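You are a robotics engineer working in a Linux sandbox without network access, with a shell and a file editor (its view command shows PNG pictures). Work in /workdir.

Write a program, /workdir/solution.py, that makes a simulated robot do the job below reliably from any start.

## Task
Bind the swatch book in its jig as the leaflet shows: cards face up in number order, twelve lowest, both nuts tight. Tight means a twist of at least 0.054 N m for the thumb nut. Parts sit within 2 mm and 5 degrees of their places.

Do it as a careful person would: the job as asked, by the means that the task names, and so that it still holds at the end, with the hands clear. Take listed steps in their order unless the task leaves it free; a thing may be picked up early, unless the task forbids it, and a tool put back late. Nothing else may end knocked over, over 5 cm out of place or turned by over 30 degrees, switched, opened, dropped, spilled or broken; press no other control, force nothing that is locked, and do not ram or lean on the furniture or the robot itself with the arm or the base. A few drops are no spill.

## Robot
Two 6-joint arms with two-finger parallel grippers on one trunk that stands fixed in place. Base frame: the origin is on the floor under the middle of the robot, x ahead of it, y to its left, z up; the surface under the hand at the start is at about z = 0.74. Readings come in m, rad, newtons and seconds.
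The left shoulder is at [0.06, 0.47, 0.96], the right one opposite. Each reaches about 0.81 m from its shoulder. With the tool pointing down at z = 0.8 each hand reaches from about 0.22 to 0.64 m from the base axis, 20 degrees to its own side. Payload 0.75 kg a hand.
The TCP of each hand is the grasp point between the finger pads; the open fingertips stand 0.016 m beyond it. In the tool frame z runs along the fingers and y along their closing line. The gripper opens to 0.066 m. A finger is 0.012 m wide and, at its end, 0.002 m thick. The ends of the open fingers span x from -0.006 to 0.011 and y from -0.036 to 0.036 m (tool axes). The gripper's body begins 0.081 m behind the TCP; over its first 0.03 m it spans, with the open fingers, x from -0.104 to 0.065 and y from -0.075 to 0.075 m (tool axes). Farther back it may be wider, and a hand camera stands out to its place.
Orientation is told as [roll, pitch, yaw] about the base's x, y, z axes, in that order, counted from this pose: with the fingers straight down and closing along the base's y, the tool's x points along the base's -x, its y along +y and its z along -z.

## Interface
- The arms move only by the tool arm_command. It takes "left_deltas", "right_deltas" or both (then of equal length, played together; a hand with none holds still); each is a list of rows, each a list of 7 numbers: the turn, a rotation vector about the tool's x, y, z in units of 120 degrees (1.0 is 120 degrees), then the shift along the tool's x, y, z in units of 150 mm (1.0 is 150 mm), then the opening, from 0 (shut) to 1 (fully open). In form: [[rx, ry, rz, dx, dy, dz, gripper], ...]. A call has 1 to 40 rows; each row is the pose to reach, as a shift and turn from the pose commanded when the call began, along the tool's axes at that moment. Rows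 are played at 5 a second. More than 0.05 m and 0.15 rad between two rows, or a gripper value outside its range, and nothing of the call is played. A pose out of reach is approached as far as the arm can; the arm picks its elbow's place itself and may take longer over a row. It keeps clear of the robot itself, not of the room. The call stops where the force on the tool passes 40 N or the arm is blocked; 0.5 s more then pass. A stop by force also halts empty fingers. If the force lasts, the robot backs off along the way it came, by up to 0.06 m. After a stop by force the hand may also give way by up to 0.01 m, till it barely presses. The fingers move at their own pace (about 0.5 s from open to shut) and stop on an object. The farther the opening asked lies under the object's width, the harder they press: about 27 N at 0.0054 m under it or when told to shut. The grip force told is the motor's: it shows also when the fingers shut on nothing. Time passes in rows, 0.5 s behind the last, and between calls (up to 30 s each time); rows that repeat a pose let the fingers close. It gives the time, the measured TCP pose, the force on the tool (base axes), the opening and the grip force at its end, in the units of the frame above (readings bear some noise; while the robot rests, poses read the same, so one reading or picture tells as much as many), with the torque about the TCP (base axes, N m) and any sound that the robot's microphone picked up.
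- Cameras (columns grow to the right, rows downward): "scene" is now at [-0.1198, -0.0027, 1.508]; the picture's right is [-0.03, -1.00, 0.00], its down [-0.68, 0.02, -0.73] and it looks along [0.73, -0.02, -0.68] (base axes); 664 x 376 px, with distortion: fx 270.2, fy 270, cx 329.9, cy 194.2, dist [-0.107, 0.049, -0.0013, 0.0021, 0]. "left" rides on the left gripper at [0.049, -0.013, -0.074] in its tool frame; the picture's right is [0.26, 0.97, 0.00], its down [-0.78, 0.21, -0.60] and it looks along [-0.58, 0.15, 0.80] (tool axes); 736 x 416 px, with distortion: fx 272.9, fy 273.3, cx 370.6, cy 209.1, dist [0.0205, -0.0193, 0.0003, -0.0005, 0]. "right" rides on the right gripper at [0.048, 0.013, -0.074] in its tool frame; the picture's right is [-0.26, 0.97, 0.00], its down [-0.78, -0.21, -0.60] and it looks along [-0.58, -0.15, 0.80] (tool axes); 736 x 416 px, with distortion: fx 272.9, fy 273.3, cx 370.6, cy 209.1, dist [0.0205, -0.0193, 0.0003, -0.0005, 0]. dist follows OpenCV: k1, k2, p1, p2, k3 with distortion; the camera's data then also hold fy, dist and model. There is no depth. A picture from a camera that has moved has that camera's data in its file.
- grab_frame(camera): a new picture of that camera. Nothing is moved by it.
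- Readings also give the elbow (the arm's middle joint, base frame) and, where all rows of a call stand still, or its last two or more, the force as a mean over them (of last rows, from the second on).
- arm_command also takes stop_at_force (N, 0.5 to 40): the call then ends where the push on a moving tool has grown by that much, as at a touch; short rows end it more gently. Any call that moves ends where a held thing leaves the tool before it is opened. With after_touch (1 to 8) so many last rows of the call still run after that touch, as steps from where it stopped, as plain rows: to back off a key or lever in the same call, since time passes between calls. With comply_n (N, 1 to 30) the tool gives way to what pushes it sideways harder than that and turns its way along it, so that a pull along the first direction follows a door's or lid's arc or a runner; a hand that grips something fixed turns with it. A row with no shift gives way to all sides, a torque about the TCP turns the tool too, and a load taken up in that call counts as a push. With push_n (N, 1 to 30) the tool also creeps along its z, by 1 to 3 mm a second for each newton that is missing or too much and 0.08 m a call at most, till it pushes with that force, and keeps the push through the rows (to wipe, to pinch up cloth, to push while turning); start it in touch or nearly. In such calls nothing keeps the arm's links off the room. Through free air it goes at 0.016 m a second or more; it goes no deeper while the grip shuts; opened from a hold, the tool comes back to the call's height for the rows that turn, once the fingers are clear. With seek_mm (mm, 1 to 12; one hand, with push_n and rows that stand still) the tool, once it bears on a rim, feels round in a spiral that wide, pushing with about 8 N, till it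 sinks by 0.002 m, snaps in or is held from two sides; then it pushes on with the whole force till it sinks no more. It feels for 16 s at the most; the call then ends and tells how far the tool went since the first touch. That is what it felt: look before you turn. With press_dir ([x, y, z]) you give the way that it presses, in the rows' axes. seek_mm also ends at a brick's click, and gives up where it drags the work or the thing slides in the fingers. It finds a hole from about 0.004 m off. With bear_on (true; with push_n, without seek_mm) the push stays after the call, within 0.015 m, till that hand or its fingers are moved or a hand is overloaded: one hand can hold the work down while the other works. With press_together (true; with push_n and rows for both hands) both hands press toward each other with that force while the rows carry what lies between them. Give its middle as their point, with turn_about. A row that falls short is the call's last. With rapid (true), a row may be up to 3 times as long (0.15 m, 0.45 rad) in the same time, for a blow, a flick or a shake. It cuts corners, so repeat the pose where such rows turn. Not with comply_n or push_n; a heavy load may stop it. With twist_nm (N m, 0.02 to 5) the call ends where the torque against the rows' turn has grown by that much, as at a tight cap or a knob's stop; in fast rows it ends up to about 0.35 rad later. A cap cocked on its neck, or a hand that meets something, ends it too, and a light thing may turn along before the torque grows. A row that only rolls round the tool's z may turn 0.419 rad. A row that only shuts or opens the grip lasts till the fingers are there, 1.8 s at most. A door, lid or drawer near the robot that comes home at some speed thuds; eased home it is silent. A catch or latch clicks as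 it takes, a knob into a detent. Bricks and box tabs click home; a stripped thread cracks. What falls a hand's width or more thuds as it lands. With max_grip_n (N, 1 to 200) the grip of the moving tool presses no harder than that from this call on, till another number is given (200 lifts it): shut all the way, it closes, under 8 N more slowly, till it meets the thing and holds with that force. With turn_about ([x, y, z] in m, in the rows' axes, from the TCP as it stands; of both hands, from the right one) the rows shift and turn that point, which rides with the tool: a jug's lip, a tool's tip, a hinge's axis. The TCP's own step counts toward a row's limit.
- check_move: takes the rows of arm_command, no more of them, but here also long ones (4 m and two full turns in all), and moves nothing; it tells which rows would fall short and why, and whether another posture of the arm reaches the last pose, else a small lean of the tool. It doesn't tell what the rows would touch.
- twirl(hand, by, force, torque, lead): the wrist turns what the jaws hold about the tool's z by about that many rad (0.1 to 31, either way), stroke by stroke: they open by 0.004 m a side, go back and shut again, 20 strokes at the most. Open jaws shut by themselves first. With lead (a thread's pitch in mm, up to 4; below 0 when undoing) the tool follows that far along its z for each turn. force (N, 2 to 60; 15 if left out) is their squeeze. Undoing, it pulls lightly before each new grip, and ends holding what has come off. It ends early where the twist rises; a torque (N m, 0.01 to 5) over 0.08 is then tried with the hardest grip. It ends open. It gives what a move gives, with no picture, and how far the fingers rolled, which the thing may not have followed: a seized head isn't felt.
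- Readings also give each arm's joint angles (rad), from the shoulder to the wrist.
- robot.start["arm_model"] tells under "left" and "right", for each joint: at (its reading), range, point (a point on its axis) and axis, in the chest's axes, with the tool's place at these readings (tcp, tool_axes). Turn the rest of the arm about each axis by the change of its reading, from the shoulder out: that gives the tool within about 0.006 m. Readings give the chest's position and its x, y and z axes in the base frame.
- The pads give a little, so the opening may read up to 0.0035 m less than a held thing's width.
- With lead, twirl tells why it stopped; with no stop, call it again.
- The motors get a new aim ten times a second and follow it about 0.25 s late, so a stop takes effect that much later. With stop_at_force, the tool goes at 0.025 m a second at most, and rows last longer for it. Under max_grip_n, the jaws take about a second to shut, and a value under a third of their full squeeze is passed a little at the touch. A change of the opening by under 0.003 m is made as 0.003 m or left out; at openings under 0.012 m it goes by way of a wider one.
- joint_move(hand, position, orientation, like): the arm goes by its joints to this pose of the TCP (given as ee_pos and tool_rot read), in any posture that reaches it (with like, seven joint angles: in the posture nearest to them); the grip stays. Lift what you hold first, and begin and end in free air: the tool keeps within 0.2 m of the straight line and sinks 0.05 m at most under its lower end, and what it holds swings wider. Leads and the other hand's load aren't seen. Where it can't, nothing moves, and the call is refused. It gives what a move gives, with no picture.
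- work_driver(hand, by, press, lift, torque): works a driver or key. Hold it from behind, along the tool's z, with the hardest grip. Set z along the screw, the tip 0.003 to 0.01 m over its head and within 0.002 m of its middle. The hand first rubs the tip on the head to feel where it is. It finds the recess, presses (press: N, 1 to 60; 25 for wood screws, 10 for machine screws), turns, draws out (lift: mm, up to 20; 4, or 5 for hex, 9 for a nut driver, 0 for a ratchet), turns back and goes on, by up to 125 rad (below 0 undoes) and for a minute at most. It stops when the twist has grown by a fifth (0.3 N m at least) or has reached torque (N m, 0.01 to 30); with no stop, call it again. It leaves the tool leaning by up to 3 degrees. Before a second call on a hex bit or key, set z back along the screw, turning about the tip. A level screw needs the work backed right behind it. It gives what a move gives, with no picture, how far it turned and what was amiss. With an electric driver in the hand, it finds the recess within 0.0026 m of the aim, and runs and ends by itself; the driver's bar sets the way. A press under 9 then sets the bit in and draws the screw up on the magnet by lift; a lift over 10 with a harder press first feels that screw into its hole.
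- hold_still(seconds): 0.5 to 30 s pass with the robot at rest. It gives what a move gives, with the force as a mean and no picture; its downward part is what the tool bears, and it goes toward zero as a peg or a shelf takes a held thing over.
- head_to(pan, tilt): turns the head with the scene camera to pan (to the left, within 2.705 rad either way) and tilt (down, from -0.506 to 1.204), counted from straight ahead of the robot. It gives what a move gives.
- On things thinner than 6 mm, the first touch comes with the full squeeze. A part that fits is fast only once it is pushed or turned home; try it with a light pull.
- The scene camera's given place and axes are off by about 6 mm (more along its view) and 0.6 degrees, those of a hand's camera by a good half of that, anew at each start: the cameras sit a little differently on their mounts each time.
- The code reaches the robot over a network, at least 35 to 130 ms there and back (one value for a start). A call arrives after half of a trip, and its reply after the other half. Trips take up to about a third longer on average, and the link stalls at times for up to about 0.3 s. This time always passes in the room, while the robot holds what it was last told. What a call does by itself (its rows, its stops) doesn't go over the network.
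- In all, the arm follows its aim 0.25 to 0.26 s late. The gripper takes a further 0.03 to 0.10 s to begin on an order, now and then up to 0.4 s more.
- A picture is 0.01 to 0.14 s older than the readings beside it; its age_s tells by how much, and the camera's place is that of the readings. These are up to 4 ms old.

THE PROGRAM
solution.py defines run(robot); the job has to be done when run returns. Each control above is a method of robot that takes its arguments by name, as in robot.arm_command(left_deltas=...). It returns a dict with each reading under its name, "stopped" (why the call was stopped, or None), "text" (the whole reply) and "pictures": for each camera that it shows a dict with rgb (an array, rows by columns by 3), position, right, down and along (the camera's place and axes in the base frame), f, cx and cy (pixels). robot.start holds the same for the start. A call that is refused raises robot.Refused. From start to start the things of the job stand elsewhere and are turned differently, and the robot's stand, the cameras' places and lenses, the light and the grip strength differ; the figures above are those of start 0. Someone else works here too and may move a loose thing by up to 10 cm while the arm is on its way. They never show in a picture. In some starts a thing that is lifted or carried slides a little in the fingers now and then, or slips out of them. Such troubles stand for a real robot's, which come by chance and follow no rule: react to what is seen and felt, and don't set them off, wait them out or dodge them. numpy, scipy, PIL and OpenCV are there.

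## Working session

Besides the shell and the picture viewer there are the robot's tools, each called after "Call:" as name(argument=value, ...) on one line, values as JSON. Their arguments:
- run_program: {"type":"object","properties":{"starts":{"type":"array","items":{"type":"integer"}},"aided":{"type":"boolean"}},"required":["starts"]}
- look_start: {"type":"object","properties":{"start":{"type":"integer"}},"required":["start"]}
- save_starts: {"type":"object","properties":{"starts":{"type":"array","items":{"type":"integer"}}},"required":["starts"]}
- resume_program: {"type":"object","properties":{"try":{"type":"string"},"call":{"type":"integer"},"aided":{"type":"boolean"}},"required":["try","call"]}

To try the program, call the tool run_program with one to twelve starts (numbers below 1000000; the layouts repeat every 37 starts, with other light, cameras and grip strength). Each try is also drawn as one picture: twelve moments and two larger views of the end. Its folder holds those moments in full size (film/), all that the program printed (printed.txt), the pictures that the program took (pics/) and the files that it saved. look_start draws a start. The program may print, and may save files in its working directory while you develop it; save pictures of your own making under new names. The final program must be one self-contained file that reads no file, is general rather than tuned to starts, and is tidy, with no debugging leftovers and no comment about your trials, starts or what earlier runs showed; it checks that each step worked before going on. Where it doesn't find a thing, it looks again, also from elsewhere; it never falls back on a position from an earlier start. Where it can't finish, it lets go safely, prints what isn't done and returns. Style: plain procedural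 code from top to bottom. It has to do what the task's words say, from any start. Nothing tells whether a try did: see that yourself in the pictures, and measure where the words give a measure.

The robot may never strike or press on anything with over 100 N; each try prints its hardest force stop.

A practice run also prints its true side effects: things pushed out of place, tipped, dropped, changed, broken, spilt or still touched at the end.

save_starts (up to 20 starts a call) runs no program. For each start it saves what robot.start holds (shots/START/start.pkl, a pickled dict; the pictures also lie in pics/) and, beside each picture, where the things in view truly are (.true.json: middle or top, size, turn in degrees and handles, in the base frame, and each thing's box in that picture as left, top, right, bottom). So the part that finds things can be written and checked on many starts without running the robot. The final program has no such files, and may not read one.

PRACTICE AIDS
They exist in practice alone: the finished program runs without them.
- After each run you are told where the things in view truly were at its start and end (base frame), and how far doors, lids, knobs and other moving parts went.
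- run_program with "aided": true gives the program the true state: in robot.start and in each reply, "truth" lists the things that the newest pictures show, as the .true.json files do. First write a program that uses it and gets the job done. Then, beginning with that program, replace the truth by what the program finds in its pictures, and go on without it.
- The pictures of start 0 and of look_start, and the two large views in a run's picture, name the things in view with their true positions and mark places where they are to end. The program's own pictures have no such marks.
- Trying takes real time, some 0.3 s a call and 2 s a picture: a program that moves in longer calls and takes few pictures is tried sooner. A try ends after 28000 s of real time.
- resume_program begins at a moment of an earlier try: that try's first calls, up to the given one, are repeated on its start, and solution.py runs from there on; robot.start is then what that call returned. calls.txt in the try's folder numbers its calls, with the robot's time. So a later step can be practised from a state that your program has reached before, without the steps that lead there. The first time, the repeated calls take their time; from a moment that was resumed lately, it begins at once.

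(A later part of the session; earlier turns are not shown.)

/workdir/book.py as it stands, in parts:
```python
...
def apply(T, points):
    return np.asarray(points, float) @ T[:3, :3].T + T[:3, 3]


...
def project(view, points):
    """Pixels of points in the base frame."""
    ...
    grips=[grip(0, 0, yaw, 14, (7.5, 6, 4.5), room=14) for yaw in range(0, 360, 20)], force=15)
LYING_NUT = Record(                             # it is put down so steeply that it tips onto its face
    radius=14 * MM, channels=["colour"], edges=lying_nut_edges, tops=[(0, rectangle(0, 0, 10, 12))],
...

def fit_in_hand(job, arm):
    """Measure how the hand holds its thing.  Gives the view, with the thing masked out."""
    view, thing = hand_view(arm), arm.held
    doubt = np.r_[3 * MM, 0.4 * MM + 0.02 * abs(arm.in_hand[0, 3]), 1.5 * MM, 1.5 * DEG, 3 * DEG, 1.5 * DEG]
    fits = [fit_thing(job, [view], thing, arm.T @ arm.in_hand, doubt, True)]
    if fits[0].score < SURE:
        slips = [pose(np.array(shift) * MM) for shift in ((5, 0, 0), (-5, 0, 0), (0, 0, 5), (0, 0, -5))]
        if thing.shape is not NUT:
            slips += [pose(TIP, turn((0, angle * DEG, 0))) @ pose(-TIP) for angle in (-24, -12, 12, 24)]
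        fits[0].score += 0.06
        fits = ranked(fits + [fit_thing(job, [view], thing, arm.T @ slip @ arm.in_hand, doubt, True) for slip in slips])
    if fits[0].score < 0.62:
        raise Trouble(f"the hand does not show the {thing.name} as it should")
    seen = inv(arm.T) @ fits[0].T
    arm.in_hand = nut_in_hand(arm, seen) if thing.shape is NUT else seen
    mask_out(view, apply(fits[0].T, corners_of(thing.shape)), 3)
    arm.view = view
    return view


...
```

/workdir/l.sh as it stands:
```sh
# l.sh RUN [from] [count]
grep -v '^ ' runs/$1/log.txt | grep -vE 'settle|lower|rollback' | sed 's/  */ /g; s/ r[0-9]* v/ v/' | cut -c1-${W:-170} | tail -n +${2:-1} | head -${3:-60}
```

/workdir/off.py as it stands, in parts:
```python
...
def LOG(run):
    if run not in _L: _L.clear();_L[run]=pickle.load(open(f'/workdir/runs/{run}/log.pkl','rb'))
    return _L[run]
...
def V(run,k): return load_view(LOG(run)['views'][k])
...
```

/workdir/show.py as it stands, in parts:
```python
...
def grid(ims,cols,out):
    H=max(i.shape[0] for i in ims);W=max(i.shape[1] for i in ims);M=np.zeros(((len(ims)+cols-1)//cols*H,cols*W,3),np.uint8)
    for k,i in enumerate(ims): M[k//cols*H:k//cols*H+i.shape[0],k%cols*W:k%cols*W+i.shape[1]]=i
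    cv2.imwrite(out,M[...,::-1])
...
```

```bash
cd /workdir && sed -n '/CHECKPOINT front cover/,$p' runs/047_start306/log.txt | grep -v '^ ' | grep -vE 'settle|lower|rollback|inhand|BOARD' | sed 's/  */ /g; s/ r[0-9]* v/ v/; s/ [0-9]*s v/ v/' | cut -c1-130 | head -120
```

```text
[724 v157] CHECKPOINT front cover real 1271s
[724 v157] TAKE spine bar right cost7.6 lean45 at [ 0. 0. -0.68] w18 o32
[727 v158] sight spine bar True s0.88/0.88/0.88 [ 326.43 -287.21 10. ] y91.8 t0.0 d [ 1.71 -1.73 0. ] 
[739 v160] posts True d [-1.44 -0.35 0.12] y92.1 z30.9 0.83/0.9 0.61/1.0 0.89/0.9 0.46/0.9 0.36/1.0
[752 v162] posts True d [-0.64 0.28 0.21] y92.1 z31.1 0.90/1.0 0.85/1.0 0.92/1.0 0.48/1.0 0.38/1.0
[768 v162] slow right 2.3 1.6 2.4 4.2 0.7 1.3 2.2 1.2 2.5 3.2 1.7 4.6 0.9 q [[-0.12, 0.36, -0.84, 0.05, 0.07, -0.29], [-0.05, 0.36
[774 v164] posts True d [ 0.6 -0.06 -0.19] y91.9 z30.9 0.92/1.0 0.85/1.0 0.90/1.0 0.40/1.0 0.40/1.0
[788 v166] posts True d [-0.03 0.01 -0.07] y92.0 z30.8 0.92/1.0 0.87/1.0 0.92/1.0 0.46/1.0 0.42/1.0
[804 v166] slow right 1.3 1.5 2.8 3.4 2.9 2.4 3.0 1.0 0.9 3.5 1.6 5.6 0.4 q [[0.05, 0.51, -0.76, 0.24, 0.26, -0.38], [0.05, 0.0, 0
[808 v167] TROUBLE the spine bar does not go into its place; trying again
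[808 v167] CHECKPOINT upset real 1497s
[821 v169] close front cover 1.00 s1.00/1.00/0.78 [447.17 17.63 68.51] y91.7 t0.0 
[828 v172] close spine bar 0.96 s0.96/0.96/1.00 [ 329.58 -285.51 10. ] y90.9 t0.0 
[828 v172] TAKE spine bar right cost7.6 lean45 at [ 0. 0. -0.68] w18 o32
[831 v173] sight spine bar True s1.00/1.00/0.88 [ 326.38 -284.42 10. ] y91.3 t0.0 d [-3.19 1.09 0. ] 
[843 v175] posts True d [-1.26 -0.75 0.22] y92.2 z31.1 0.87/0.9 0.61/1.0 0.89/0.9 0.43/0.8 0.45/0.9
[857 v177] posts True d [-0.7 -1. -0.36] y92.1 z30.7 0.92/1.0 0.70/1.0 0.92/1.0 0.46/1.0 0.44/1.0
[871 v177] slow right 1.2 1.8 3.6 0.8 1.4 1.6 1.8 1.4 0.9 3.8 0.8 q [[0.01, 0.39, -0.26, 0.06, 0.02, 0.04], [-0.04, 0.15, 0.21, -0
[877 v179] posts True d [ 0.33 0.32 -0.16] y92.1 z30.5 0.94/1.0 0.85/1.0 0.94/1.0 0.40/1.0 0.40/1.0
[891 v181] sight spine bar True s0.87/0.87/0.56 [440.87 71.37 73.78] y-88.2 t0.0 d [-2.62 1.13 0.25] 
[891 v181] CHECKPOINT spine bar real 1755s
[896 v183] sight front cover True s0.93/0.93/0.36 [445.66 17.24 68.5 ] y89.8 t0.0 d [-0.04 -0.22 0. ] 
[896 v183] sight jig True s0.98/0.98/0.67 [447.72 16.44 18.4 ] y91.9 t0.3 d [ 2.32 0.59 -0.06] 
[896 v183] sight front cover True s1.00/1.00/0.73 [445.97 17.42 68.5 ] y91.0 t0.0 d [ 0.3 0.19 -0. ] 
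[896 v183] sight jig True s0.99/0.99/0.60 [446.83 16.48 18.33] y91.9 t0.2 d [-0.89 0.04 -0.07] 
[896 v183] POCKET [ 1.46 -0.87 -0. ] [0. 0. 1.54] 
[896 v183] TAKE front cover left cost1.3 lean10 at [ 25. 0. -41.18] w56 o66
[898 v184] sight front cover True s1.00/1.00/0.85 [445.42 16.87 68.5 ] y91.0 t0.0 d [-0.55 -0.55 0. ] 
[915 v186] sight front cover True s1.00/1.00/0.83 [445.21 16.28 68.5 ] y91.4 t0.0 d [-0.19 -0.35 0. ] 
[915 v186] sight jig True s0.88/0.88/0.86 [447.04 16.5 18.28] y92.1 t0.2 d [ 0.21 0.02 -0.05] 
[915 v186] sight front cover True s1.00/1.00/0.82 [445.63 16.56 68.5 ] y91.5 t0.0 d [0.42 0.29 0. ] 
[915 v186] sight jig True s1.00/1.00/0.70 [446.66 16.26 18.24] y92.1 t0.3 d [-0.38 -0.24 -0.03] 
[915 v186] POCKET [ 1.42 -0.04 0. ] [0. 0. 0.64] 
[915 v186] TAKE front cover left cost1.3 lean10 at [ 25. 0. -41.18] w56 o66
[917 v187] sight front cover True s1.00/1.00/0.82 [445.28 15.63 68.5 ] y91.6 t0.0 d [-0.35 -0.94 -0. ] 
[937 v189] sight front cover True s1.00/1.00/0.82 [445.4 14.01 68.5 ] y91.9 t0.0 d [-0.15 -0.57 -0. ] 
[937 v189] sight jig True s0.87/0.87/0.89 [447.28 14.65 18.24] y92.7 t0.2 d [ 0.63 -1.61 -0.01] 
[937 v189] sight front cover True s1.00/1.00/0.83 [445.72 14.52 68.5 ] y92.0 t0.0 d [0.33 0.5 0. ] 
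[937 v189] sight jig True s1.00/1.00/0.71 [446.74 14.63 18.23] y92.8 t0.4 d [-0.54 -0.02 -0.01] 
[937 v189] POCKET [1.45 0.37 0. ] [0. 0. 0.77] 
[937 v189] TAKE front cover left cost1.3 lean10 at [ 25. 0. -41.18] w56 o66
[939 v190] sight front cover True s0.98/0.98/0.83 [445.2 13.76 68.5 ] y92.0 t0.0 d [-0.53 -0.76 0. ] 
[960 v190] slow left 1.9 1.8 1.9 1.8 1.8 1.6 1.6 1.3 1.2 1.2 1.1 1.1 1.1 q [[0.1, 0.12, -0.53, 0.02, 0.31, -0.16], [0.09, 0.0, -0.
[966 v192] sight front cover True s1.00/1.00/0.82 [444.9 15.33 68.5 ] y92.0 t0.0 d [-0.13 -0.69 0. ] 
[966 v192] sight jig True s0.88/0.88/0.91 [446.74 15.56 18.27] y92.9 t0.3 d [0. 0.93 0.04] 
[966 v192] sight front cover True s1.00/1.00/0.82 [445.22 15.98 68.5 ] y92.1 t0.0 d [ 0.32 0.66 -0. ] 
[966 v192] sight jig True s1.00/1.00/0.68 [446.14 15.74 18.38] y92.9 t0.4 d [-0.61 0.18 0.11] 
[966 v192] POCKET [ 1.37 -0. 0. ] [0. 0. 0.85] 
[966 v192] CHECKPOINT squared real 2064s
[966 v192] TAKE first nut right cost1.5 lean20 at [-0.72 0.6 -6.23] w14 o28
[969 v193] sight first nut False s0.55/0.52/1.00 LYING [ 311.77 -321.82 15.84] y-0.5 t0.0 d [0. 0. 0.] 
[969 v193] TROUBLE the first nut is not where it was; trying again
[969 v193] CHECKPOINT upset real 2069s
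[976 v195] close front cover 1.00 s1.00/1.00/0.79 [444.71 15.91 68.5 ] y92.0 t0.0 
[980 v197] sight front cover True s0.99/0.99/0.82 [444.83 15.26 68.5 ] y92.0 t0.0 d [-0.11 -0.88 0. ] 
[980 v197] sight jig True s0.88/0.88/0.86 [446.65 15.37 18.27] y92.8 t0.3 d [ 1.04 -0.3 -0.11] 
[980 v197] sight front cover True s1.00/1.00/0.83 [445.16 16.08 68.5 ] y92.1 t0.0 d [ 0.32 0.82 -0. ] 
[980 v197] sight jig True s1.00/1.00/0.68 [446.15 15.74 18.22] y93.0 t0.5 d [-0.51 0.38 -0.05] 
[980 v197] POCKET [ 1.41 -0.11 0. ] [0. 0. 0.87] 
[987 v200] close first nut 0.82 s0.92/0.92/1.00 [ 307.83 -321.5 14.62] y-0.0 t0.1 
[987 v200] TAKE first nut right cost1.6 lean20 at [-0.72 0.6 -6.23] w14 o28
[990 v201] sight first nut True s1.00/1.00/1.00 [ 308.05 -322.37 14.41] y-0.0 t0.1 d [ 0.22 -0.87 -0.2 ] 
[1014 v204] sight first nut True s0.78/0.83/0.70 [436.13 34.4 79.41] y-0.0 t0.0 d [-8.07 4.85 0.91] 
[1014 v204] TAKE first nut left cost1.7 lean0 at [-0.5 0.87 -7.5 ] w14 o28
[1017 v205] sight first nut False s0.69/0.81/0.97 [436.13 34.4 79.41] y-0.0 t0.0 d [0. 0. 0.] 
[1017 v205] TROUBLE the first nut is not where it was; trying again
[1017 v205] CHECKPOINT upset real 2136s
[1021 v207] close front cover 1.00 s1.00/1.00/0.62 [444.86 15.83 68.5 ] y92.3 t0.0 
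[1025 v209] sight front cover True s0.99/1.00/0.53 [444.72 15.44 68.5 ] y92.0 t0.0 d [-0.23 -0.7 0. ] 
[1025 v209] sight jig True s0.90/0.90/0.75 [446.52 15.74 18.29] y92.8 t0.4 d [0.67 0.24 0.07] 
[1025 v209] sight front cover True s0.99/1.00/0.71 [445.35 16.1 68.5 ] y92.0 t0.0 d [0.62 0.66 0. ] 
[1025 v209] sight jig True s1.00/1.00/0.62 [446.26 15.82 18.25] y93.0 t0.5 d [-0.26 0.08 -0.05] 
[1025 v209] POCKET [1.35 0.01 0. ] [0. 0. 0.88] 
[1031 v212] close first nut 0.89 s0.89/0.89/1.00 [440.96 26.18 77.19] y-0.0 t0.1 
[1031 v212] TAKE first nut left cost2.7 lean0 at [ 0.17 -0.98 -7.5 ] w14 o28
[1033 v213] sight first nut True s0.92/0.92/1.00 [440.42 26.21 77.06] y-0.0 t0.1 d [-0.54 0.03 -0.13] 
[1048 v215] posts True d [-0.38 0.73 -0. ] y94.6 z30.5 0.86/0.8 0.41/0.7 0.38/0.9 0.85/0.8 0.86/0.8
[1059 v215] roll 0.8 twist 0.08 dz 0.3 nut [425.1 69.42 87.55] y-32.8 t0.3
[1064 v218] PULL False [ 2.12 -0.55 10.26]
[1067 v219] posts True d [-0.34 0.07 -0.01] y94.5 z30.5 0.81/0.8 0.32/0.8 0.32/0.9 0.76/0.8 0.82/0.8
[1074 v219] roll 0.8 twist 0.09 dz 0.6 nut [425.8 67.74 89. ] y-32.8 t0.4
[1079 v222] PULL False [1.31 0.43 8.34]
[1082 v223] posts True d [ 0.19 0.05 -0.01] y94.4 z30.5 0.84/0.8 0.81/0.8 0.32/0.9 0.81/0.8 0.82/0.8
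[1091 v223] roll 0.8 twist 0.05 dz 2.0 nut [426.09 68.29 90.12] y-32.4 t0.3
[1096 v226] PULL False [ 1.71 -1.77 10.95]
[1099 v227] posts True d [ 0.07 0.17 -0.01] y94.3 z30.5 0.84/0.8 0.41/0.8 0.30/0.9 0.82/0.8 0.87/0.8
[1106 v227] roll 0.8 twist 0.05 dz 0.1 nut [424.57 68.44 88.43] y-32.8 t0.2
[1111 v230] PULL False [ 0.71 -0.97 9. ]
[1114 v231] posts True d [ 0.25 -0.01 -0.01] y94.4 z30.5 0.86/0.8 0.41/0.8 0.32/0.9 0.38/0.9 0.84/0.8
[1121 v231] roll 0.8 twist 0.08 dz 0.1 nut [425.45 69.57 87.51] y-32.8 t0.4
[1127 v234] PULL False [-0.29 0.43 7.36]
[1130 v235] posts True d [-0.35 -0.53 -0.01] y94.3 z30.5 0.86/0.8 0.41/0.7 0.36/0.9 0.46/0.9 0.87/0.8
[1137 v235] roll 0.8 twist 0.13 dz -0.6 nut [425.17 70.41 84.42] y-32.6 t0.2
[1142 v238] PULL False [-1.09 1.02 5.88]
[1145 v239] posts True d [-0.23 0.39 -0.01] y94.4 z30.5 0.88/0.8 0.41/0.7 0.34/0.9 0.95/0.8 0.90/0.8
[1159 v239] roll 0.8 twist 0.08 dz 0.5 nut [424.33 70.67 88.14] y-33.1 t0.1
[1165 v242] PULL False [ 0.9 -0.17 9.55]
[1168 v243] posts True d [-0.13 0.03 -0.01] y94.3 z30.5 0.95/0.8 0.38/0.7 0.32/0.9 0.84/0.8 0.91/0.8
[1181 v243] roll 0.8 twist 0.08 dz 0.2 nut [424.45 70.53 88.07] y-32.8 t0.5
[1187 v246] PULL False [-1.01 -0.09 7.03]
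[1190 v247] posts True d [ 0. -0.15 -0.01] y94.4 z30.5 0.83/0.8 0.39/0.7 0.27/0.9 0.42/0.9 0.82/0.8
[1202 v247] slow left 1.7 1.2 1.7 0.8 0.6 0.5 1.4 0.8 0.5 q [[0.01, 0.28, 0.04, 0.09, 0.08, 0.05], [-0.02, 0.19, 0.05, -0.15, -0.0
[1205 v247] roll 0.8 twist 0.06 dz -0.0 nut [423.41 66.61 88.28] y-33.2 t0.3
[1210 v250] PULL False [ 1.21 -1.09 11.11]
[1213 v251] posts True d [-0.07 -0.11 -0.01] y94.4 z30.5 0.89/0.8 0.44/0.7 0.32/0.9 0.80/0.8 0.85/0.8
[1220 v251] roll 0.8 twist 0.03 dz -0.1 nut [424.77 65.83 88.21] y-32.9 t0.3
[1225 v254] PULL False [-0.28 1.52 5.96]
[1228 v255] posts True d [-0.08 0.29 -0.01] y94.4 z30.5 0.86/0.8 0.38/0.7 0.31/0.9 0.78/0.8 0.86/0.8
[1236 v255] roll 0.8 twist 0.06 dz 0.3 nut [427.14 65.56 88.27] y-32.8 t0.3
[1241 v258] PULL False [ 0.31 0.72 10.31]
[1244 v259] posts True d [ 0.16 -0.37 -0.01] y94.4 z30.5 0.86/0.8 0.41/0.7 0.33/0.9 0.44/0.9 0.86/0.8
[1252 v259] roll 0.8 twist 0.06 dz 0.4 nut [425.64 69.08 88.82] y-32.9 t0.6
[1257 v262] PULL False [-0.89 1.52 9.65]
[1258 v262] TROUBLE the first nut does not take on its post; trying again
[1258 v262] CHECKPOINT upset real 2573s
[1268 v264] close front cover 0.86 s0.90/0.95/0.70 [448.91 15.95 68.5 ] y94.7 t0.0 
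[1272 v266] sight front cover True s0.99/1.00/0.59 [448.54 15.81 68.5 ] y94.8 t0.0 d [-0.24 -0.44 -0. ] 
[1272 v266] sight jig True s0.89/0.89/0.71 [446.72 15.48 18.18] y93.0 t0.5 d [-3.12 -0.23 -0.07] 
[1272 v266] sight front cover True s1.00/1.00/0.73 [449.23 16.17 68.5 ] y94.6 t0.0 d [0.69 0.36 0. ] 
[1272 v266] sight jig True s0.82/0.79/0.63 [446.4 15.29 18.24] y92.9 t0.5 d [-0.32 -0.2 0.07] 
```

```bash
cd /workdir && CROP=230,20,530,260 python3 show.py 047_start306 5 1.1 204 205 212 213 214 215 216 218 219 220 235 236 237 259 260; sed -n '/CHECKPOINT upset real 2136/,/1079 /p' runs/047_start306/log.txt | grep -v '^ ' | sed -n '10,40p' | sed 's/  */ /g; s/ r[0-9]* v/ v/; s/ [0-9]*s v/ v/' | cut -c1-130
```

```text
[1031 v212] TAKE first nut left cost2.7 lean0 at [ 0.17 -0.98 -7.5 ] w14 o28
[1033 v213] sight first nut True s0.92/0.92/1.00 [440.42 26.21 77.06] y-0.0 t0.1 d [-0.54 0.03 -0.13] 
[1042 v213] settle 8 calls [ 0.28 -0.5 0.51]
[1043 v213] lower 1 [-0.04 -0.05 0.32]
[1046 v214] inhand s0.90/0.90/0.48 d [0.24 0.03 0. ] [ 0. -0.06 0. ] open 14.0 F15.5
[1048 v215] inhand s0.86/0.86/0.48 d [ 0.1 -0.05 0. ] [ 0.05 -0.02 -0. ] open 14.0 F15.3
[1048 v215] posts True d [-0.38 0.73 -0. ] y94.6 z30.5 0.86/0.8 0.41/0.7 0.38/0.9 0.85/0.8 0.86/0.8
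[1056 v215] settle 5 calls [ 0.12 0.35 -0.21]
[1059 v215] roll 0.8 twist 0.08 dz 0.3 nut [425.1 69.42 87.55] y-32.8 t0.3
[1060 v216] inhand s0.90/0.84/0.48 d [ 0.06 -0.05 0. ] [ 0.06 -0.05 -0. ] open 14.0 F15.3
[1062 v217] inhand s0.90/0.84/0.48 d [ 0.04 -0.01 0. ] [0.04 0.09 0. ] open 14.0 F15.4
[1064 v218] inhand s0.90/0.84/0.48 d [-0.49 0.18 0. ] [0. 0.01 0. ] open 14.0 F15.2
[1064 v218] PULL False [ 2.12 -0.55 10.26]
[1067 v219] inhand s0.84/0.84/0.48 d [ 0.35 -0.22 0. ] [ 0.02 -0.03 -0. ] open 14.0 F15.8
[1067 v219] posts True d [-0.34 0.07 -0.01] y94.5 z30.5 0.81/0.8 0.32/0.8 0.32/0.9 0.76/0.8 0.82/0.8
[1071 v219] settle 1 calls [0.16 0.23 0.93]
[1074 v219] roll 0.8 twist 0.09 dz 0.6 nut [425.8 67.74 89. ] y-32.8 t0.4
[1075 v220] inhand s0.94/0.94/0.48 d [-1.1 0.25 0. ] [-0.02 0.04 0. ] open 14.0 F15.1
[1077 v221] inhand s0.89/0.89/0.47 d [-0.05 0.02 0. ] [0. 0.1 0. ] open 14.0 F15.5
[1079 v222] inhand s0.91/0.91/0.47 d [-0.1 0.08 0. ] [-0.04 0.02 -0. ] open 14.0 F15.2
```

View /workdir/pics/m.png

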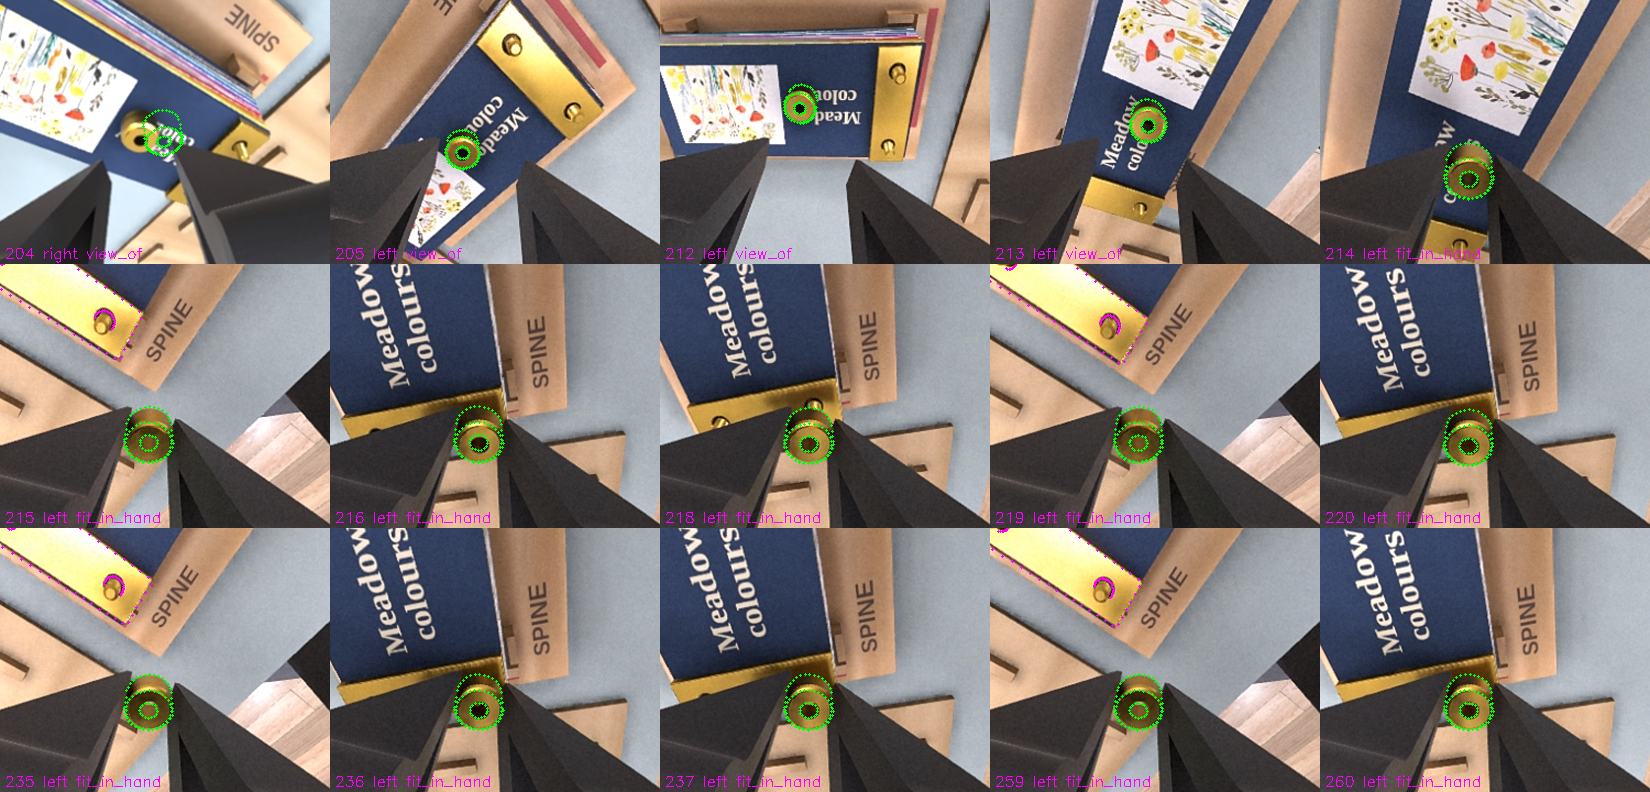

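```bash
cd /workdir && grep -n "first nut" runs/047_start306/log.txt | head -22 | sed 's/  */ /g; s/ r[0-9]* v/ v/; s/ [0-9]*s v/ v/' | cut -c1-130; cat > t45.py <<'E'
from off import *
import re
ims=[]
def crop(run,k,r=30):
    v=V(run,k);m=[m for m in v.marks if m[0] in('NUT','LYING_NUT')][-1];u=project(v,apply(m[1],[0,0,-.005])).round().astype(int)
    im=cv2.copyMakeBorder(v.lens['rgb'],r,r,r,r,0)[u[1]:u[1]+2*r,u[0]:u[0]+2*r]
    im=cv2.resize(im,(270,270),interpolation=cv2.INTER_CUBIC);cv2.putText(im,f'{run[-3:]} {k}',(4,264),0,.5,(255,0,255),1);return im
for run in ('047_start306','047_start304'):
    ks=[k for k,d in enumerate(LOG(run)['views']) if any(m[0] in('NUT','LYING_NUT') for m in d['marks'])]
    print(ks[:40])
    for k in ([k for k in ks if k<216][-18:] if run[-1]=='6' else [k for k in ks if k>100][:6]): ims.append(crop(run,k,36 if LOG(run)['views'][k]['tag']=='fit_in_hand' else 24))
grid(ims,6,'pics/m.png')
E
python3 t45.py
```

```text
5:[75 v34] close first nut 0.00 s0.41/0.41/1.00 [ 0.5 -0.15 0.77] 
8:[89 v41] close first nut 0.85 s0.88/0.88/1.00 [ 354.4 -334.61 10.37] y-0.0 t0.0 
209:[597 v132] TAKE first nut right cost0.0 lean0 at [-1. 0. -7.5] w14 o28
210:[599 v133] sight first nut True s0.88/0.83/1.00 LYING [ 347.07 -333.76 15.35] y-0.3 t0.0 d [-7.33 0.85 4.97] 
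211:[599 v133] TAKE first nut right cost0.6 lean10 at [ 0. 0. -11.68] w14 o28
212:[601 v134] sight first nut True s0.92/0.87/1.00 LYING [ 346.63 -333.75 15.37] y0.1 t0.0 d [-0.44 0.01 0.02] 
218:[619 v137] sight first nut False s0.65/0.77/1.00 LYING [ 379.77 -238.33 16.67] y-46.4 t0.0 d [0. 0. 0.] 
219:[619 v137] TROUBLE the first nut does not lie where it was put; trying again
223:[633 v142] close first nut 0.76 s0.87/0.87/1.00 [ 383.42 -240.38 15.99] y-0.0 t0.0 
224:[633 v142] TAKE first nut right cost0.0 lean0 at [-0.94 -0.34 -7.5 ] w14 o28
225:[636 v143] sight first nut True s0.88/0.88/1.00 [ 383.55 -240.41 15.93] y-0.0 t0.0 d [ 0.13 -0.03 -0.06] 
231:[651 v146] sight first nut True s0.88/0.88/0.85 [ 377.95 -325.46 15.84] y0.0 t0.0 d [-0.65 1.02 -0.16] 
352:[966 v192] TAKE first nut right cost1.5 lean20 at [-0.72 0.6 -6.23] w14 o28
353:[969 v193] sight first nut False s0.55/0.52/1.00 LYING [ 311.77 -321.82 15.84] y-0.5 t0.0 d [0. 0. 0.] 
354:[969 v193] TROUBLE the first nut is not where it was; trying again
363:[987 v200] close first nut 0.82 s0.92/0.92/1.00 [ 307.83 -321.5 14.62] y-0.0 t0.1 
364:[987 v200] TAKE first nut right cost1.6 lean20 at [-0.72 0.6 -6.23] w14 o28
365:[990 v201] sight first nut True s1.00/1.00/1.00 [ 308.05 -322.37 14.41] y-0.0 t0.1 d [ 0.22 -0.87 -0.2 ] 
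371:[1014 v204] sight first nut True s0.78/0.83/0.70 [436.13 34.4 79.41] y-0.0 t0.0 d [-8.07 4.85 0.91] 
372:[1014 v204] TAKE first nut left cost1.7 lean0 at [-0.5 0.87 -7.5 ] w14 o28
373:[1017 v205] sight first nut False s0.69/0.81/0.97 [436.13 34.4 79.41] y-0.0 t0.0 d [0. 0. 0.] 
374:[1017 v205] TROUBLE the first nut is not where it was; trying again
[34, 36, 41, 43, 133, 134, 135, 136, 137, 142, 143, 144, 145, 146, 193, 200, 201, 202, 203, 204, 205, 212, 213, 214, 215, 216, 217, 218, 219, 220, 221, 222, 223, 224, 225, 226, 227, 228, 229, 230]
[34, 42, 60, 61, 62, 63, 177, 178, 179, 180, 181, 182, 183, 184, 185, 186, 187, 188, 189, 192, 193, 194, 195, 196, 197, 198, 199, 200, 201, 202, 203, 204, 205, 206, 207, 208]
```

View /workdir/pics/m.png

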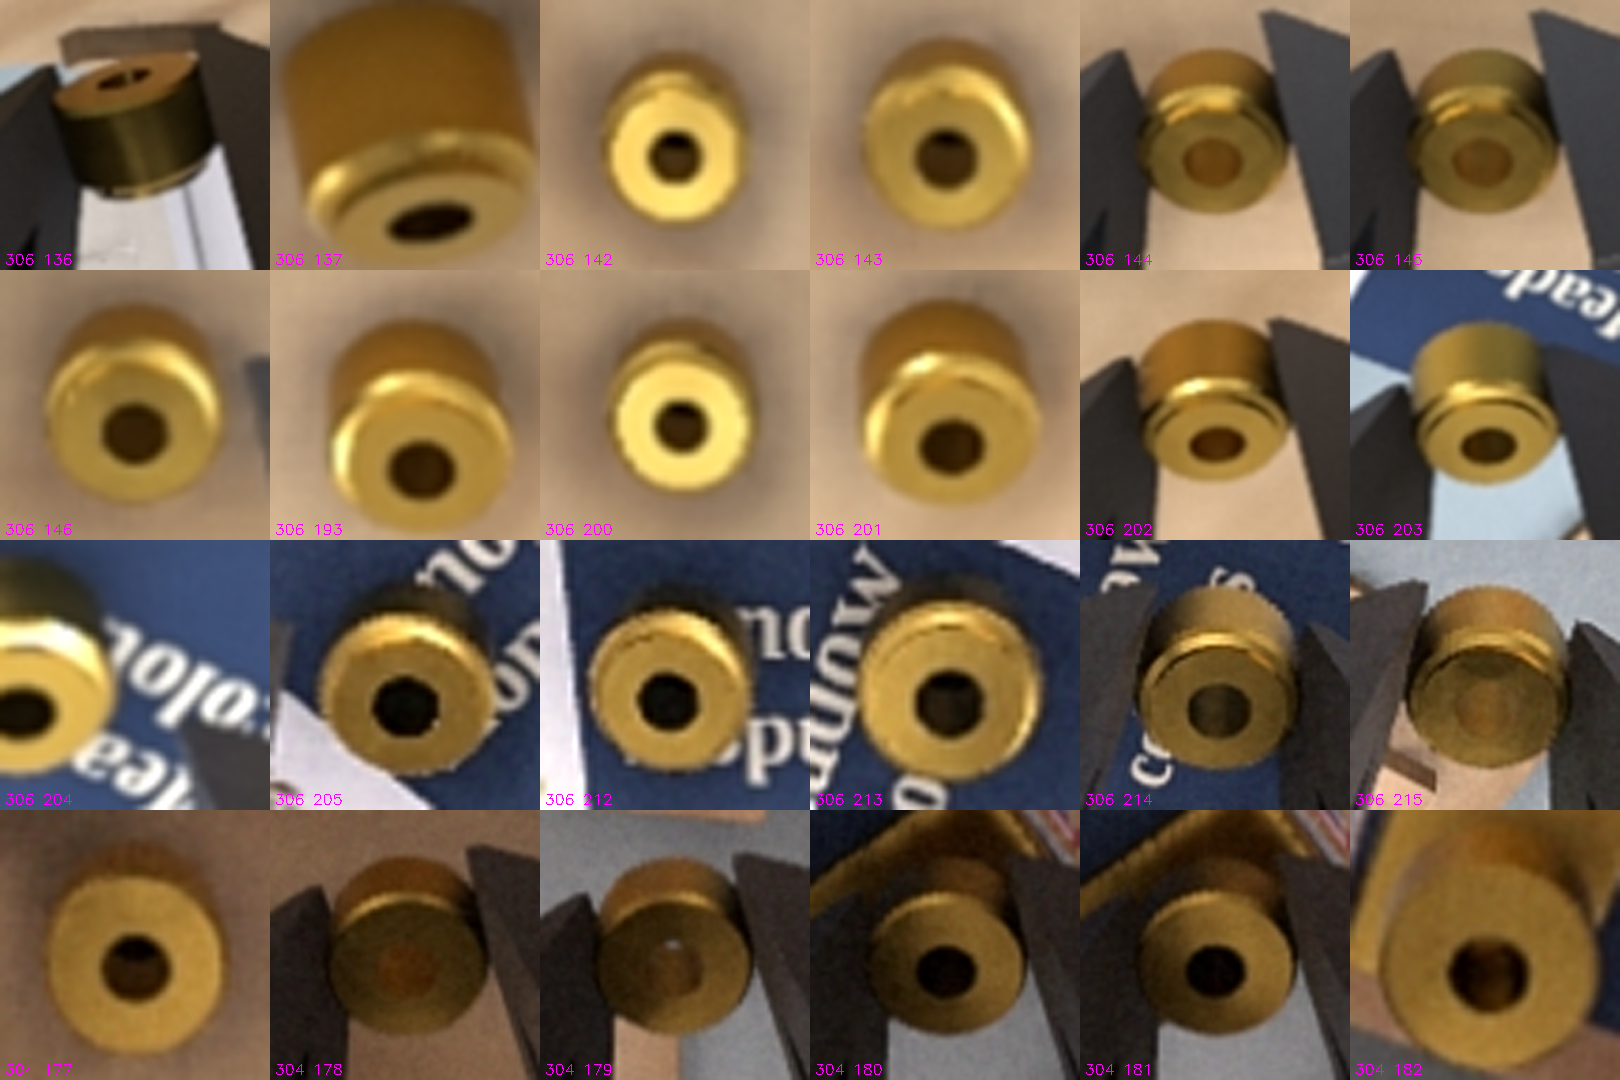

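```bash
cd /workdir; cat src/g_plan.py; sh tr.sh 047_start305 5 150; sh tr.sh 047_start307 3 150
```

```text
# ---------------------------------------------------------------- planning grasps

# Points on one finger (y from its inner face) and on the gripper's body, in the tool frame.
FINGER_SECTIONS = ((15.5, (-1, 3.5, 8.3), 2.3), (10, (-3, 3.5, 9.5), 4.8), (2, (-6, 2, 11), 8), (-8, (-9.5, 2, 13), 12),
                   (-20, (-14, -4, 6, 16), 17), (-35, (-19, -7, 6, 19), 24), (-50, (-24, -8, 10, 30), 30))
FINGER_POINTS = np.array([(x, y, z) for z, xs, out in FINGER_SECTIONS for x in xs for y in (0, out / 2, out)]) * MM
BODY_POINTS = np.array([(x, y, z) for x in (-104, -70, -35, 0, 35, 65) for y in range(-75, 76, 25) for z in (-81, -111)]
                       + [(x, y, -68) for x in (35, 50, 65) for y in (-30, 0, 30)]) * MM
HOVER = 30 * MM                                 # of the fingertips over a thing, for a last look
LEANS = np.arange(-50, 51, 5) * DEG


def ground(job, points, margin=0.0, without=()):
    """The height of whatever stands on the table at or within a margin of the points."""
    heights, flat = np.full(points.shape[:-1], TABLE), points[..., :2].reshape(-1, 2)
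    for thing in job.things:
        if thing.T is None or thing in without \
                or norm(np.clip(thing.T[:2, 3], flat.min(0), flat.max(0)) - thing.T[:2, 3]) > thing.shape.radius + margin:
            continue
        into = inv(thing.T[:2, :2]).T
        for z, box in thing.shape.tops:
            origin = apply(thing.T, UP * z)
            local = (points[..., :2] - origin[:2]) @ into
            top = origin[2] + local @ thing.T[2, :2]
            heights = np.where(inside(local[..., 0], local[..., 1], box, margin), np.maximum(heights, top), heights)
    return heights


def footprint(shape, spacing=4 * MM):
    """Points all over a part's face."""
    xs, ys = (np.linspace(*ends, int(np.ptp(ends) / spacing) + 1) for ends in shape.box.reshape(2, 2))
    return np.array([(x, y, 0.0) for x in xs for y in ys])


def finger_points(opening):
    return np.vstack([(FINGER_POINTS + (0, opening / 2, 0)) * (1, side, 1) for side in (1, -1)])


def finger_tips(hand, opening):
    return apply(hand, TIP + np.outer((0.5, -0.5), (0, opening, 0)))


def is_clear(job, points, margin, without=()):
    return np.all(points[:, 2] > ground(job, points, margin, without) - 0.6 * MM)


def headroom(job, arm, T, margin):
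    """How far a hand at T would have to rise for itself and its load to clear what stands within a margin."""
    load = apply(arm.in_hand, footprint(arm.held.shape, 10 * MM) - UP * arm.held.shape.thick)
    points = apply(T, np.vstack([load, finger_points(arm.opening), BODY_POINTS]))
    return (ground(job, points, margin, [job.leaflet]) - points[:, 2]).max()


def crowding(job, thing, hand, width, opening):
    """A cost that grows as the fingers near other things or places where they missed; endless if the hand would hit."""
    stack, tips = book_of(job)[1:] * thing.placed, finger_tips(hand, opening)
    spread, shut = (apply(hand, finger_points(gap)) for gap in (opening, width))
    if is_clear(job, apply(hand, BODY_POINTS) - UP * 8 * MM, 12 * MM):
        for cost, margin in ((0.0, 5 * MM), (1.0, 3.2 * MM), (2.5, 1.9 * MM), (4.0, 0.9 * MM)):
            if is_clear(job, np.vstack([spread, shut]), margin, stack + [thing]) \
                    and is_clear(job, spread, min(margin, 2.9 * MM), stack):
                return cost + 2.0 * sum(norm(tips[:, None] - missed, axis=2).min() < 7 * MM for missed in job.misses)
    return np.inf


def strain(arm, hand, rise):
    """A cost that grows as the arm nears its limits at a pose and up to a rise above it; endless beyond them."""
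    farthest = max(stretch(arm, hand), stretch(arm, shifted(hand, z=rise)))
    failures = sum(norm(wrist_centre(hand) - place) < 0.025 for place in arm.shortfalls)
    if farthest > REACH or too_near(hand) or failures > 1 or abs(rolled := roll_and_lean(arm, hand)[0]) > 165 * DEG:
        return np.inf
    away, sense = wrist_centre(hand) - arm.shoulder, np.sign(arm.axes[0, 2])
    q = joints_for(arm, hand, np.r_[sense * np.arctan2(away[1], away[0]), arm.home[1:3], 0, arm.home[4], -sense * rolled])
    if off_by(hand, true_pose(arm, q)) > 0.5 * MM or q[1] > arm.limits[1, 1] - 1.5 * DEG or q[4] < 12 * DEG \
            or abs(q[5]) > 168 * DEG:
        return np.inf
    return max(0.0, farthest - REACH + 0.025) / 0.012 + max(0.0, 30 * DEG - q[4]) / (10 * DEG) + (rolled / np.pi) ** 2 \
        + 5.0 * failures


def within_reach(arm, hand, pivot):
    """A hand pose, pitched a little about its closing line through a pivot if the arm is too short for it."""
    for angle in np.array([0, 3, -3, 6, -6, 9, -9]) * DEG:
        pitched = pose(pivot, turn(hand[:3, 1] * angle)) @ pose(-pivot) @ hand
        if strain(arm, pitched, 15 * MM) < np.inf:
            return pitched
    raise Trouble(f"the {arm.held.name} has shifted too far in the fingers")


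def grasps(job, thing, leans=LEANS, grips=None):
    """All ways to take a thing that the arms are long enough for, in its own frame, the best first."""
    options = []
    for hold, lean in itertools.product(grips or thing.shape.grips, leans):
        across = turn(UP * hold.yaw)[:, 1]
        for rank, depth in enumerate(hold.depths):
            tips = pose(hold.at + UP * (4.7 * MM * abs(np.sin(lean)) - depth), hold.slant)
            hand = tips @ hand_pose(np.zeros(3), hold.yaw, across * lean) @ pose(UP * hold.inset)
            if thing.shape is NUT:
                hand = hand @ pose(TIP - NUT_AXIS)
            cost = hold.cost + 0.7 * rank + (lean / (22 * DEG)) ** 2
            options += [Record(arm=arm, hand=hand, width=hold.width, opening=hold.opening, firm=hold.firm,
                               depth=depth, rise=max(depth, 6 * MM), cost=cost, effort=None)
                        for arm in job.arms if stretch(arm, thing.T @ hand) < REACH]
    return sorted(options, key=lambda option: option.cost)


def weigh_pickup(job, thing, option):
    """Work out, once, what it costs to get the fingers to a grasp and how far they open for it."""
    if option.effort is None:
        hand, option.effort = thing.T @ option.hand, np.inf
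        start = strain(option.arm, hand, option.rise + HOVER)
        for extra, opening in ((0.0, option.opening), (1.3, option.width + 6 * MM)):
            if start + extra < option.effort:
                effort = start + extra + crowding(job, thing, hand, option.width, opening)
                if effort < option.effort:
                    option.effort, option.opening = effort, opening
    return option.effort


def plan_grasp(job, thing, options, goals, landing=False):
    """The best of the grasps with which the hand also gets to one of the goals; or None.

    With landing, the thing is only set down at the goal, where the fingers need room too.
    """
    best, least, patience = None, np.inf, 40
    for option in options:
        if option.cost >= least or not patience:
            break
        arm = option.arm
        ends = [k for k, goal in enumerate(goals) if stretch(arm, goal @ option.hand) < REACH and (landing or option.firm)]
        if not ends or option.cost + weigh_pickup(job, thing, option) >= least:
            continue
        patience -= landing
        for k in ends:
            hand = goals[k] @ option.hand
            cost = option.cost + option.effort + strain(arm, hand, 0.06)
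            if cost < least and not (landing and crowding(job, thing, hand, option.width, option.opening) > 1):
                best, least = Record(**vars(option), goal=k, total=cost), cost
    return best


def free_spots(job, thing, yaw):
    """Poses at which a part would lie flat and free on the boards, on the cards or on the book's front cover."""
    shape, spots = thing.shape, []
    loose = [other for other in job.parts if not other.placed and other is not thing]
    sheets, small = ([other for other in loose if (other.shape in (CARD, FRONT)) == flat] for flat in (True, False))
    areas = [(board.T, board.shape.box - np.sign(board.shape.box) * 19 * MM) for board in job.boards]
    areas += [(job.front.T, rectangle(22, 0, 15, 0))] * job.front.placed
    centres = np.vstack([apply(T, footprint(Record(box=box), 14 * MM)) for T, box in areas])
    face = footprint(shape, 5 * MM if shape.box is PLATE else 3 * MM)
    points = centres[:, None] + apply(level_pose(0, 0, 0, yaw), face)
    levels = ground(job, points, 7 * MM, [thing]).max(1)
    borne = ground(job, points, -1.5 * MM, [thing]) > levels[:, None] - 1 * MM
    on_cards, crowded = ((ground(job, points, margin, set(job.things) - set(others)) > TABLE).any(1)
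                         for margin, others in ((12 * MM, sheets), (16 * MM, small)))
    spread = 0.4 * shape.box[1::2] + (8 * MM * (shape is BACK), 0)
    quarters = [np.all(face[:, :2] * signs > spread, axis=1) for signs in itertools.product((1, -1), repeat=2)]
    free = (levels > TABLE + 3 * MM) & ~crowded & (~on_cards | (shape is BACK))
    for centre, level, touching, covering in zip(centres[free], levels[free], borne[free], on_cards[free]):
        if all(touching[quarter].any() for quarter in quarters):
            spots.append((0.2 * covering - 0.1 * touching.mean(), level_pose(*centre[:2], level + shape.thick, yaw)))
    return spots


[294 546s r508 v107] settle 1 calls [ 0.51 0.17 -0.21]
[296 549s r513 v107] lower 2 [0.96 0.51 0.2 ]
[297 549s r514 v108] inhand s1.00/1.00/0.78 d [-0.12 0.03 0.14] [0.28 2.22 0. ] open 55.4 F8.9
[299 553s r525 v108] lower 2 [ 1.77 4.57 11.84]
[302 557s r532 v109] sight card 10 False s0.40/0.42/0.60 [436.64 9.12 39.42] y89.7 t0.0 d [0. 0. 0.] [0.6 0.33 0.23]
[302 557s r532 v109] TROUBLE the card 10 does not lie in its place; trying again
[613 994s r1164 v165] TAKE card 1 left cost0.6 lean15 at [30. 0. 2.22] w0 o0
[616 997s r1167 v166] sight card 1 True s0.82/0.84/0.35 [438.1 12.66 71.74] y89.8 t3.8 d [-0.03 0.69 0.06] [0.95 0.92 0.13]
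[619 1002s r1170 v166] lower 1 [-0.24 -0.56 0.45]
[621 1005s r1204 v166] lower 2 [ 1.76 -1.84 8.6 ]
[624 1009s r1225 v167] sight card 1 False s0.65/0.97/0.32 [437.83 9.65 66.29] y90.0 t0.0 d [0. 0. 0.] [0.98 0.95 0.14]
[624 1009s r1225 v167] TROUBLE the card 1 does not lie in its place; trying again
[692 1117s r1428 v183] TAKE front cover left cost0.5 lean10 at [30. 0. 1.82] w0 o0
[694 1118s r1430 v184] sight front cover True s0.94/1.00/0.27 [438.66 9.23 70.77] y89.8 t3.5 d [ 0.02 0.2 -0.1 ] 
[698 1124s r1436 v184] lower 2 [0.65 0.1 0.35]
[700 1126s r1473 v184] lower 2 [ 0.63 -0.5 5.85]
[703 1130s r1495 v185] sight front cover True s1.00/1.00/0.27 [438.97 8.99 70.9 ] y89.9 t2.4 d [0.4 0.03 1.61] 
[703 1130s r1495 v185] TROUBLE the front cover does not go down the posts; trying again
[730 1178s r1587 v194] TAKE front cover left cost0.6 lean10 at [30. 0. 1.82] w0 o0
[732 1180s r1588 v195] sight front cover True s0.94/1.00/0.28 [438.98 8.92 70.66] y89.8 t3.3 d [-0.08 0.21 -0.15] 
[736 1185s r1603 v195] lower 2 [-0.33 0.28 0.73]
[738 1188s r1639 v195] lower 2 [ 0.31 -0.32 5.97]
[741 1191s r1658 v196] sight front cover True s1.00/1.00/0.26 [438.98 8.48 70.73] y89.9 t2.5 d [ 0.41 -0.47 1.44] 
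[741 1191s r1658 v196] TROUBLE the front cover does not go down the posts; trying again
[768 1240s r1751 v205] TAKE front cover left cost0.6 lean15 at [30. 0. 2.22] w0 o0
[770 1241s r1752 v206] sight front cover True s0.94/1.00/0.27 [438.98 8.73 70.62] y89.9 t3.4 d [-0.25 0.25 -0.19] 
[773 1246s r1755 v206] lower 1 [-0.39 0.6 0.67]
[775 1248s r1784 v206] lower 2 [ 0.22 -0.25 5.89]
[778 1252s r1804 v207] sight front cover True s0.84/0.84/0.27 [438.66 8.42 70.76] y89.0 t2.1 d [ 0.09 -0.54 1.46] 
[778 1252s r1804 v207] TROUBLE the front cover does not go down the posts; trying again
[845 1358s r1992 v221] settle 11 calls [-0.37 -0.23 -0.36]
[847 1361s r2010 v221] lower 2 [2.84 0.87 1.5 ]
[848 1361s r2011 v222] inhand s0.93/0.93/0.60 d [ 0.18 0.18 -0.25] [-0.11 0.13 0.2 ] open 17.1 F18.1
[850 1363s r2022 v222] lower 2 [ 0.38 -0.75 -0.69]
[853 1366s r2053 v223] sight spine bar True s0.85/0.90/0.64 [432.95 62.71 77.37] y-90.1 t1.2 d [-5.27 0.89 4.12] 
[853 1366s r2053 v223] TROUBLE the spine bar does not lie in its place; trying again
[860 1384s r2063 v226] BOARD left board [-1.07 0.54] 0.0
[864 1392s r2071 v228] close spine bar 0.73 s0.73/0.78/0.57 [433.36 62.55 77.52] y89.8 t14.7 
[864 1392s r2071 v228] TAKE spine bar left cost0.2 lean5 at [ 0. 0. -4.59] w18 o32
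[866 1396s r2074 v229] sight spine bar True s0.82/0.87/0.65 [432.71 63.74 80.17] y90.0 t15.5 d [-0.66 1.19 2.65] 
[869 1402s r2077 v229] lower 1 [-2.22 1.11 -1.4 ]
[870 1404s r2086 v229] TROUBLE the fingers have missed the spine bar; trying again
[121 226s r195 v48] lower 1 [-1.22 -0.04 -2.97]
[124 229s r200 v49] inhand s1.00/1.00/0.39 d [-1.1 0.12 0.78] [-0.08 -0.46 -1.25] open 3.6 F18.1
[126 232s r203 v50] inhand s0.55/0.49/0.40 d [0. 0. 0.] [0. 0. 0.] open 3.6 F17.9
[126 232s r203 v50] TROUBLE the hand does not show the back cover as it should; trying again
[149 280s r242 v56] lower 1 [ 0.06 2.07 -0.12]
[152 283s r247 v57] inhand s0.95/0.95/0.37 d [-1.48 0.07 1.37] [ 0.02 -0.56 -0.93] open 3.6 F17.4
[154 286s r251 v58] inhand s0.56/0.50/0.38 d [0. 0. 0.] [0. 0. 0.] open 3.6 F17.6
[154 286s r251 v58] TROUBLE the hand does not show the back cover as it should; trying again
[178 335s r291 v64] lower 1 [-1.32 1.1 -1.61]
[181 339s r295 v65] inhand s1.00/1.00/0.40 d [-0.37 0.03 1.36] [ 0.11 -1.06 -0.72] open 3.6 F18.1
[183 342s r298 v66] inhand s0.51/0.45/0.39 d [0. 0. 0.] [0. 0. 0.] open 3.6 F18.1
[183 342s r298 v66] TROUBLE the hand does not show the back cover as it should; trying again
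```

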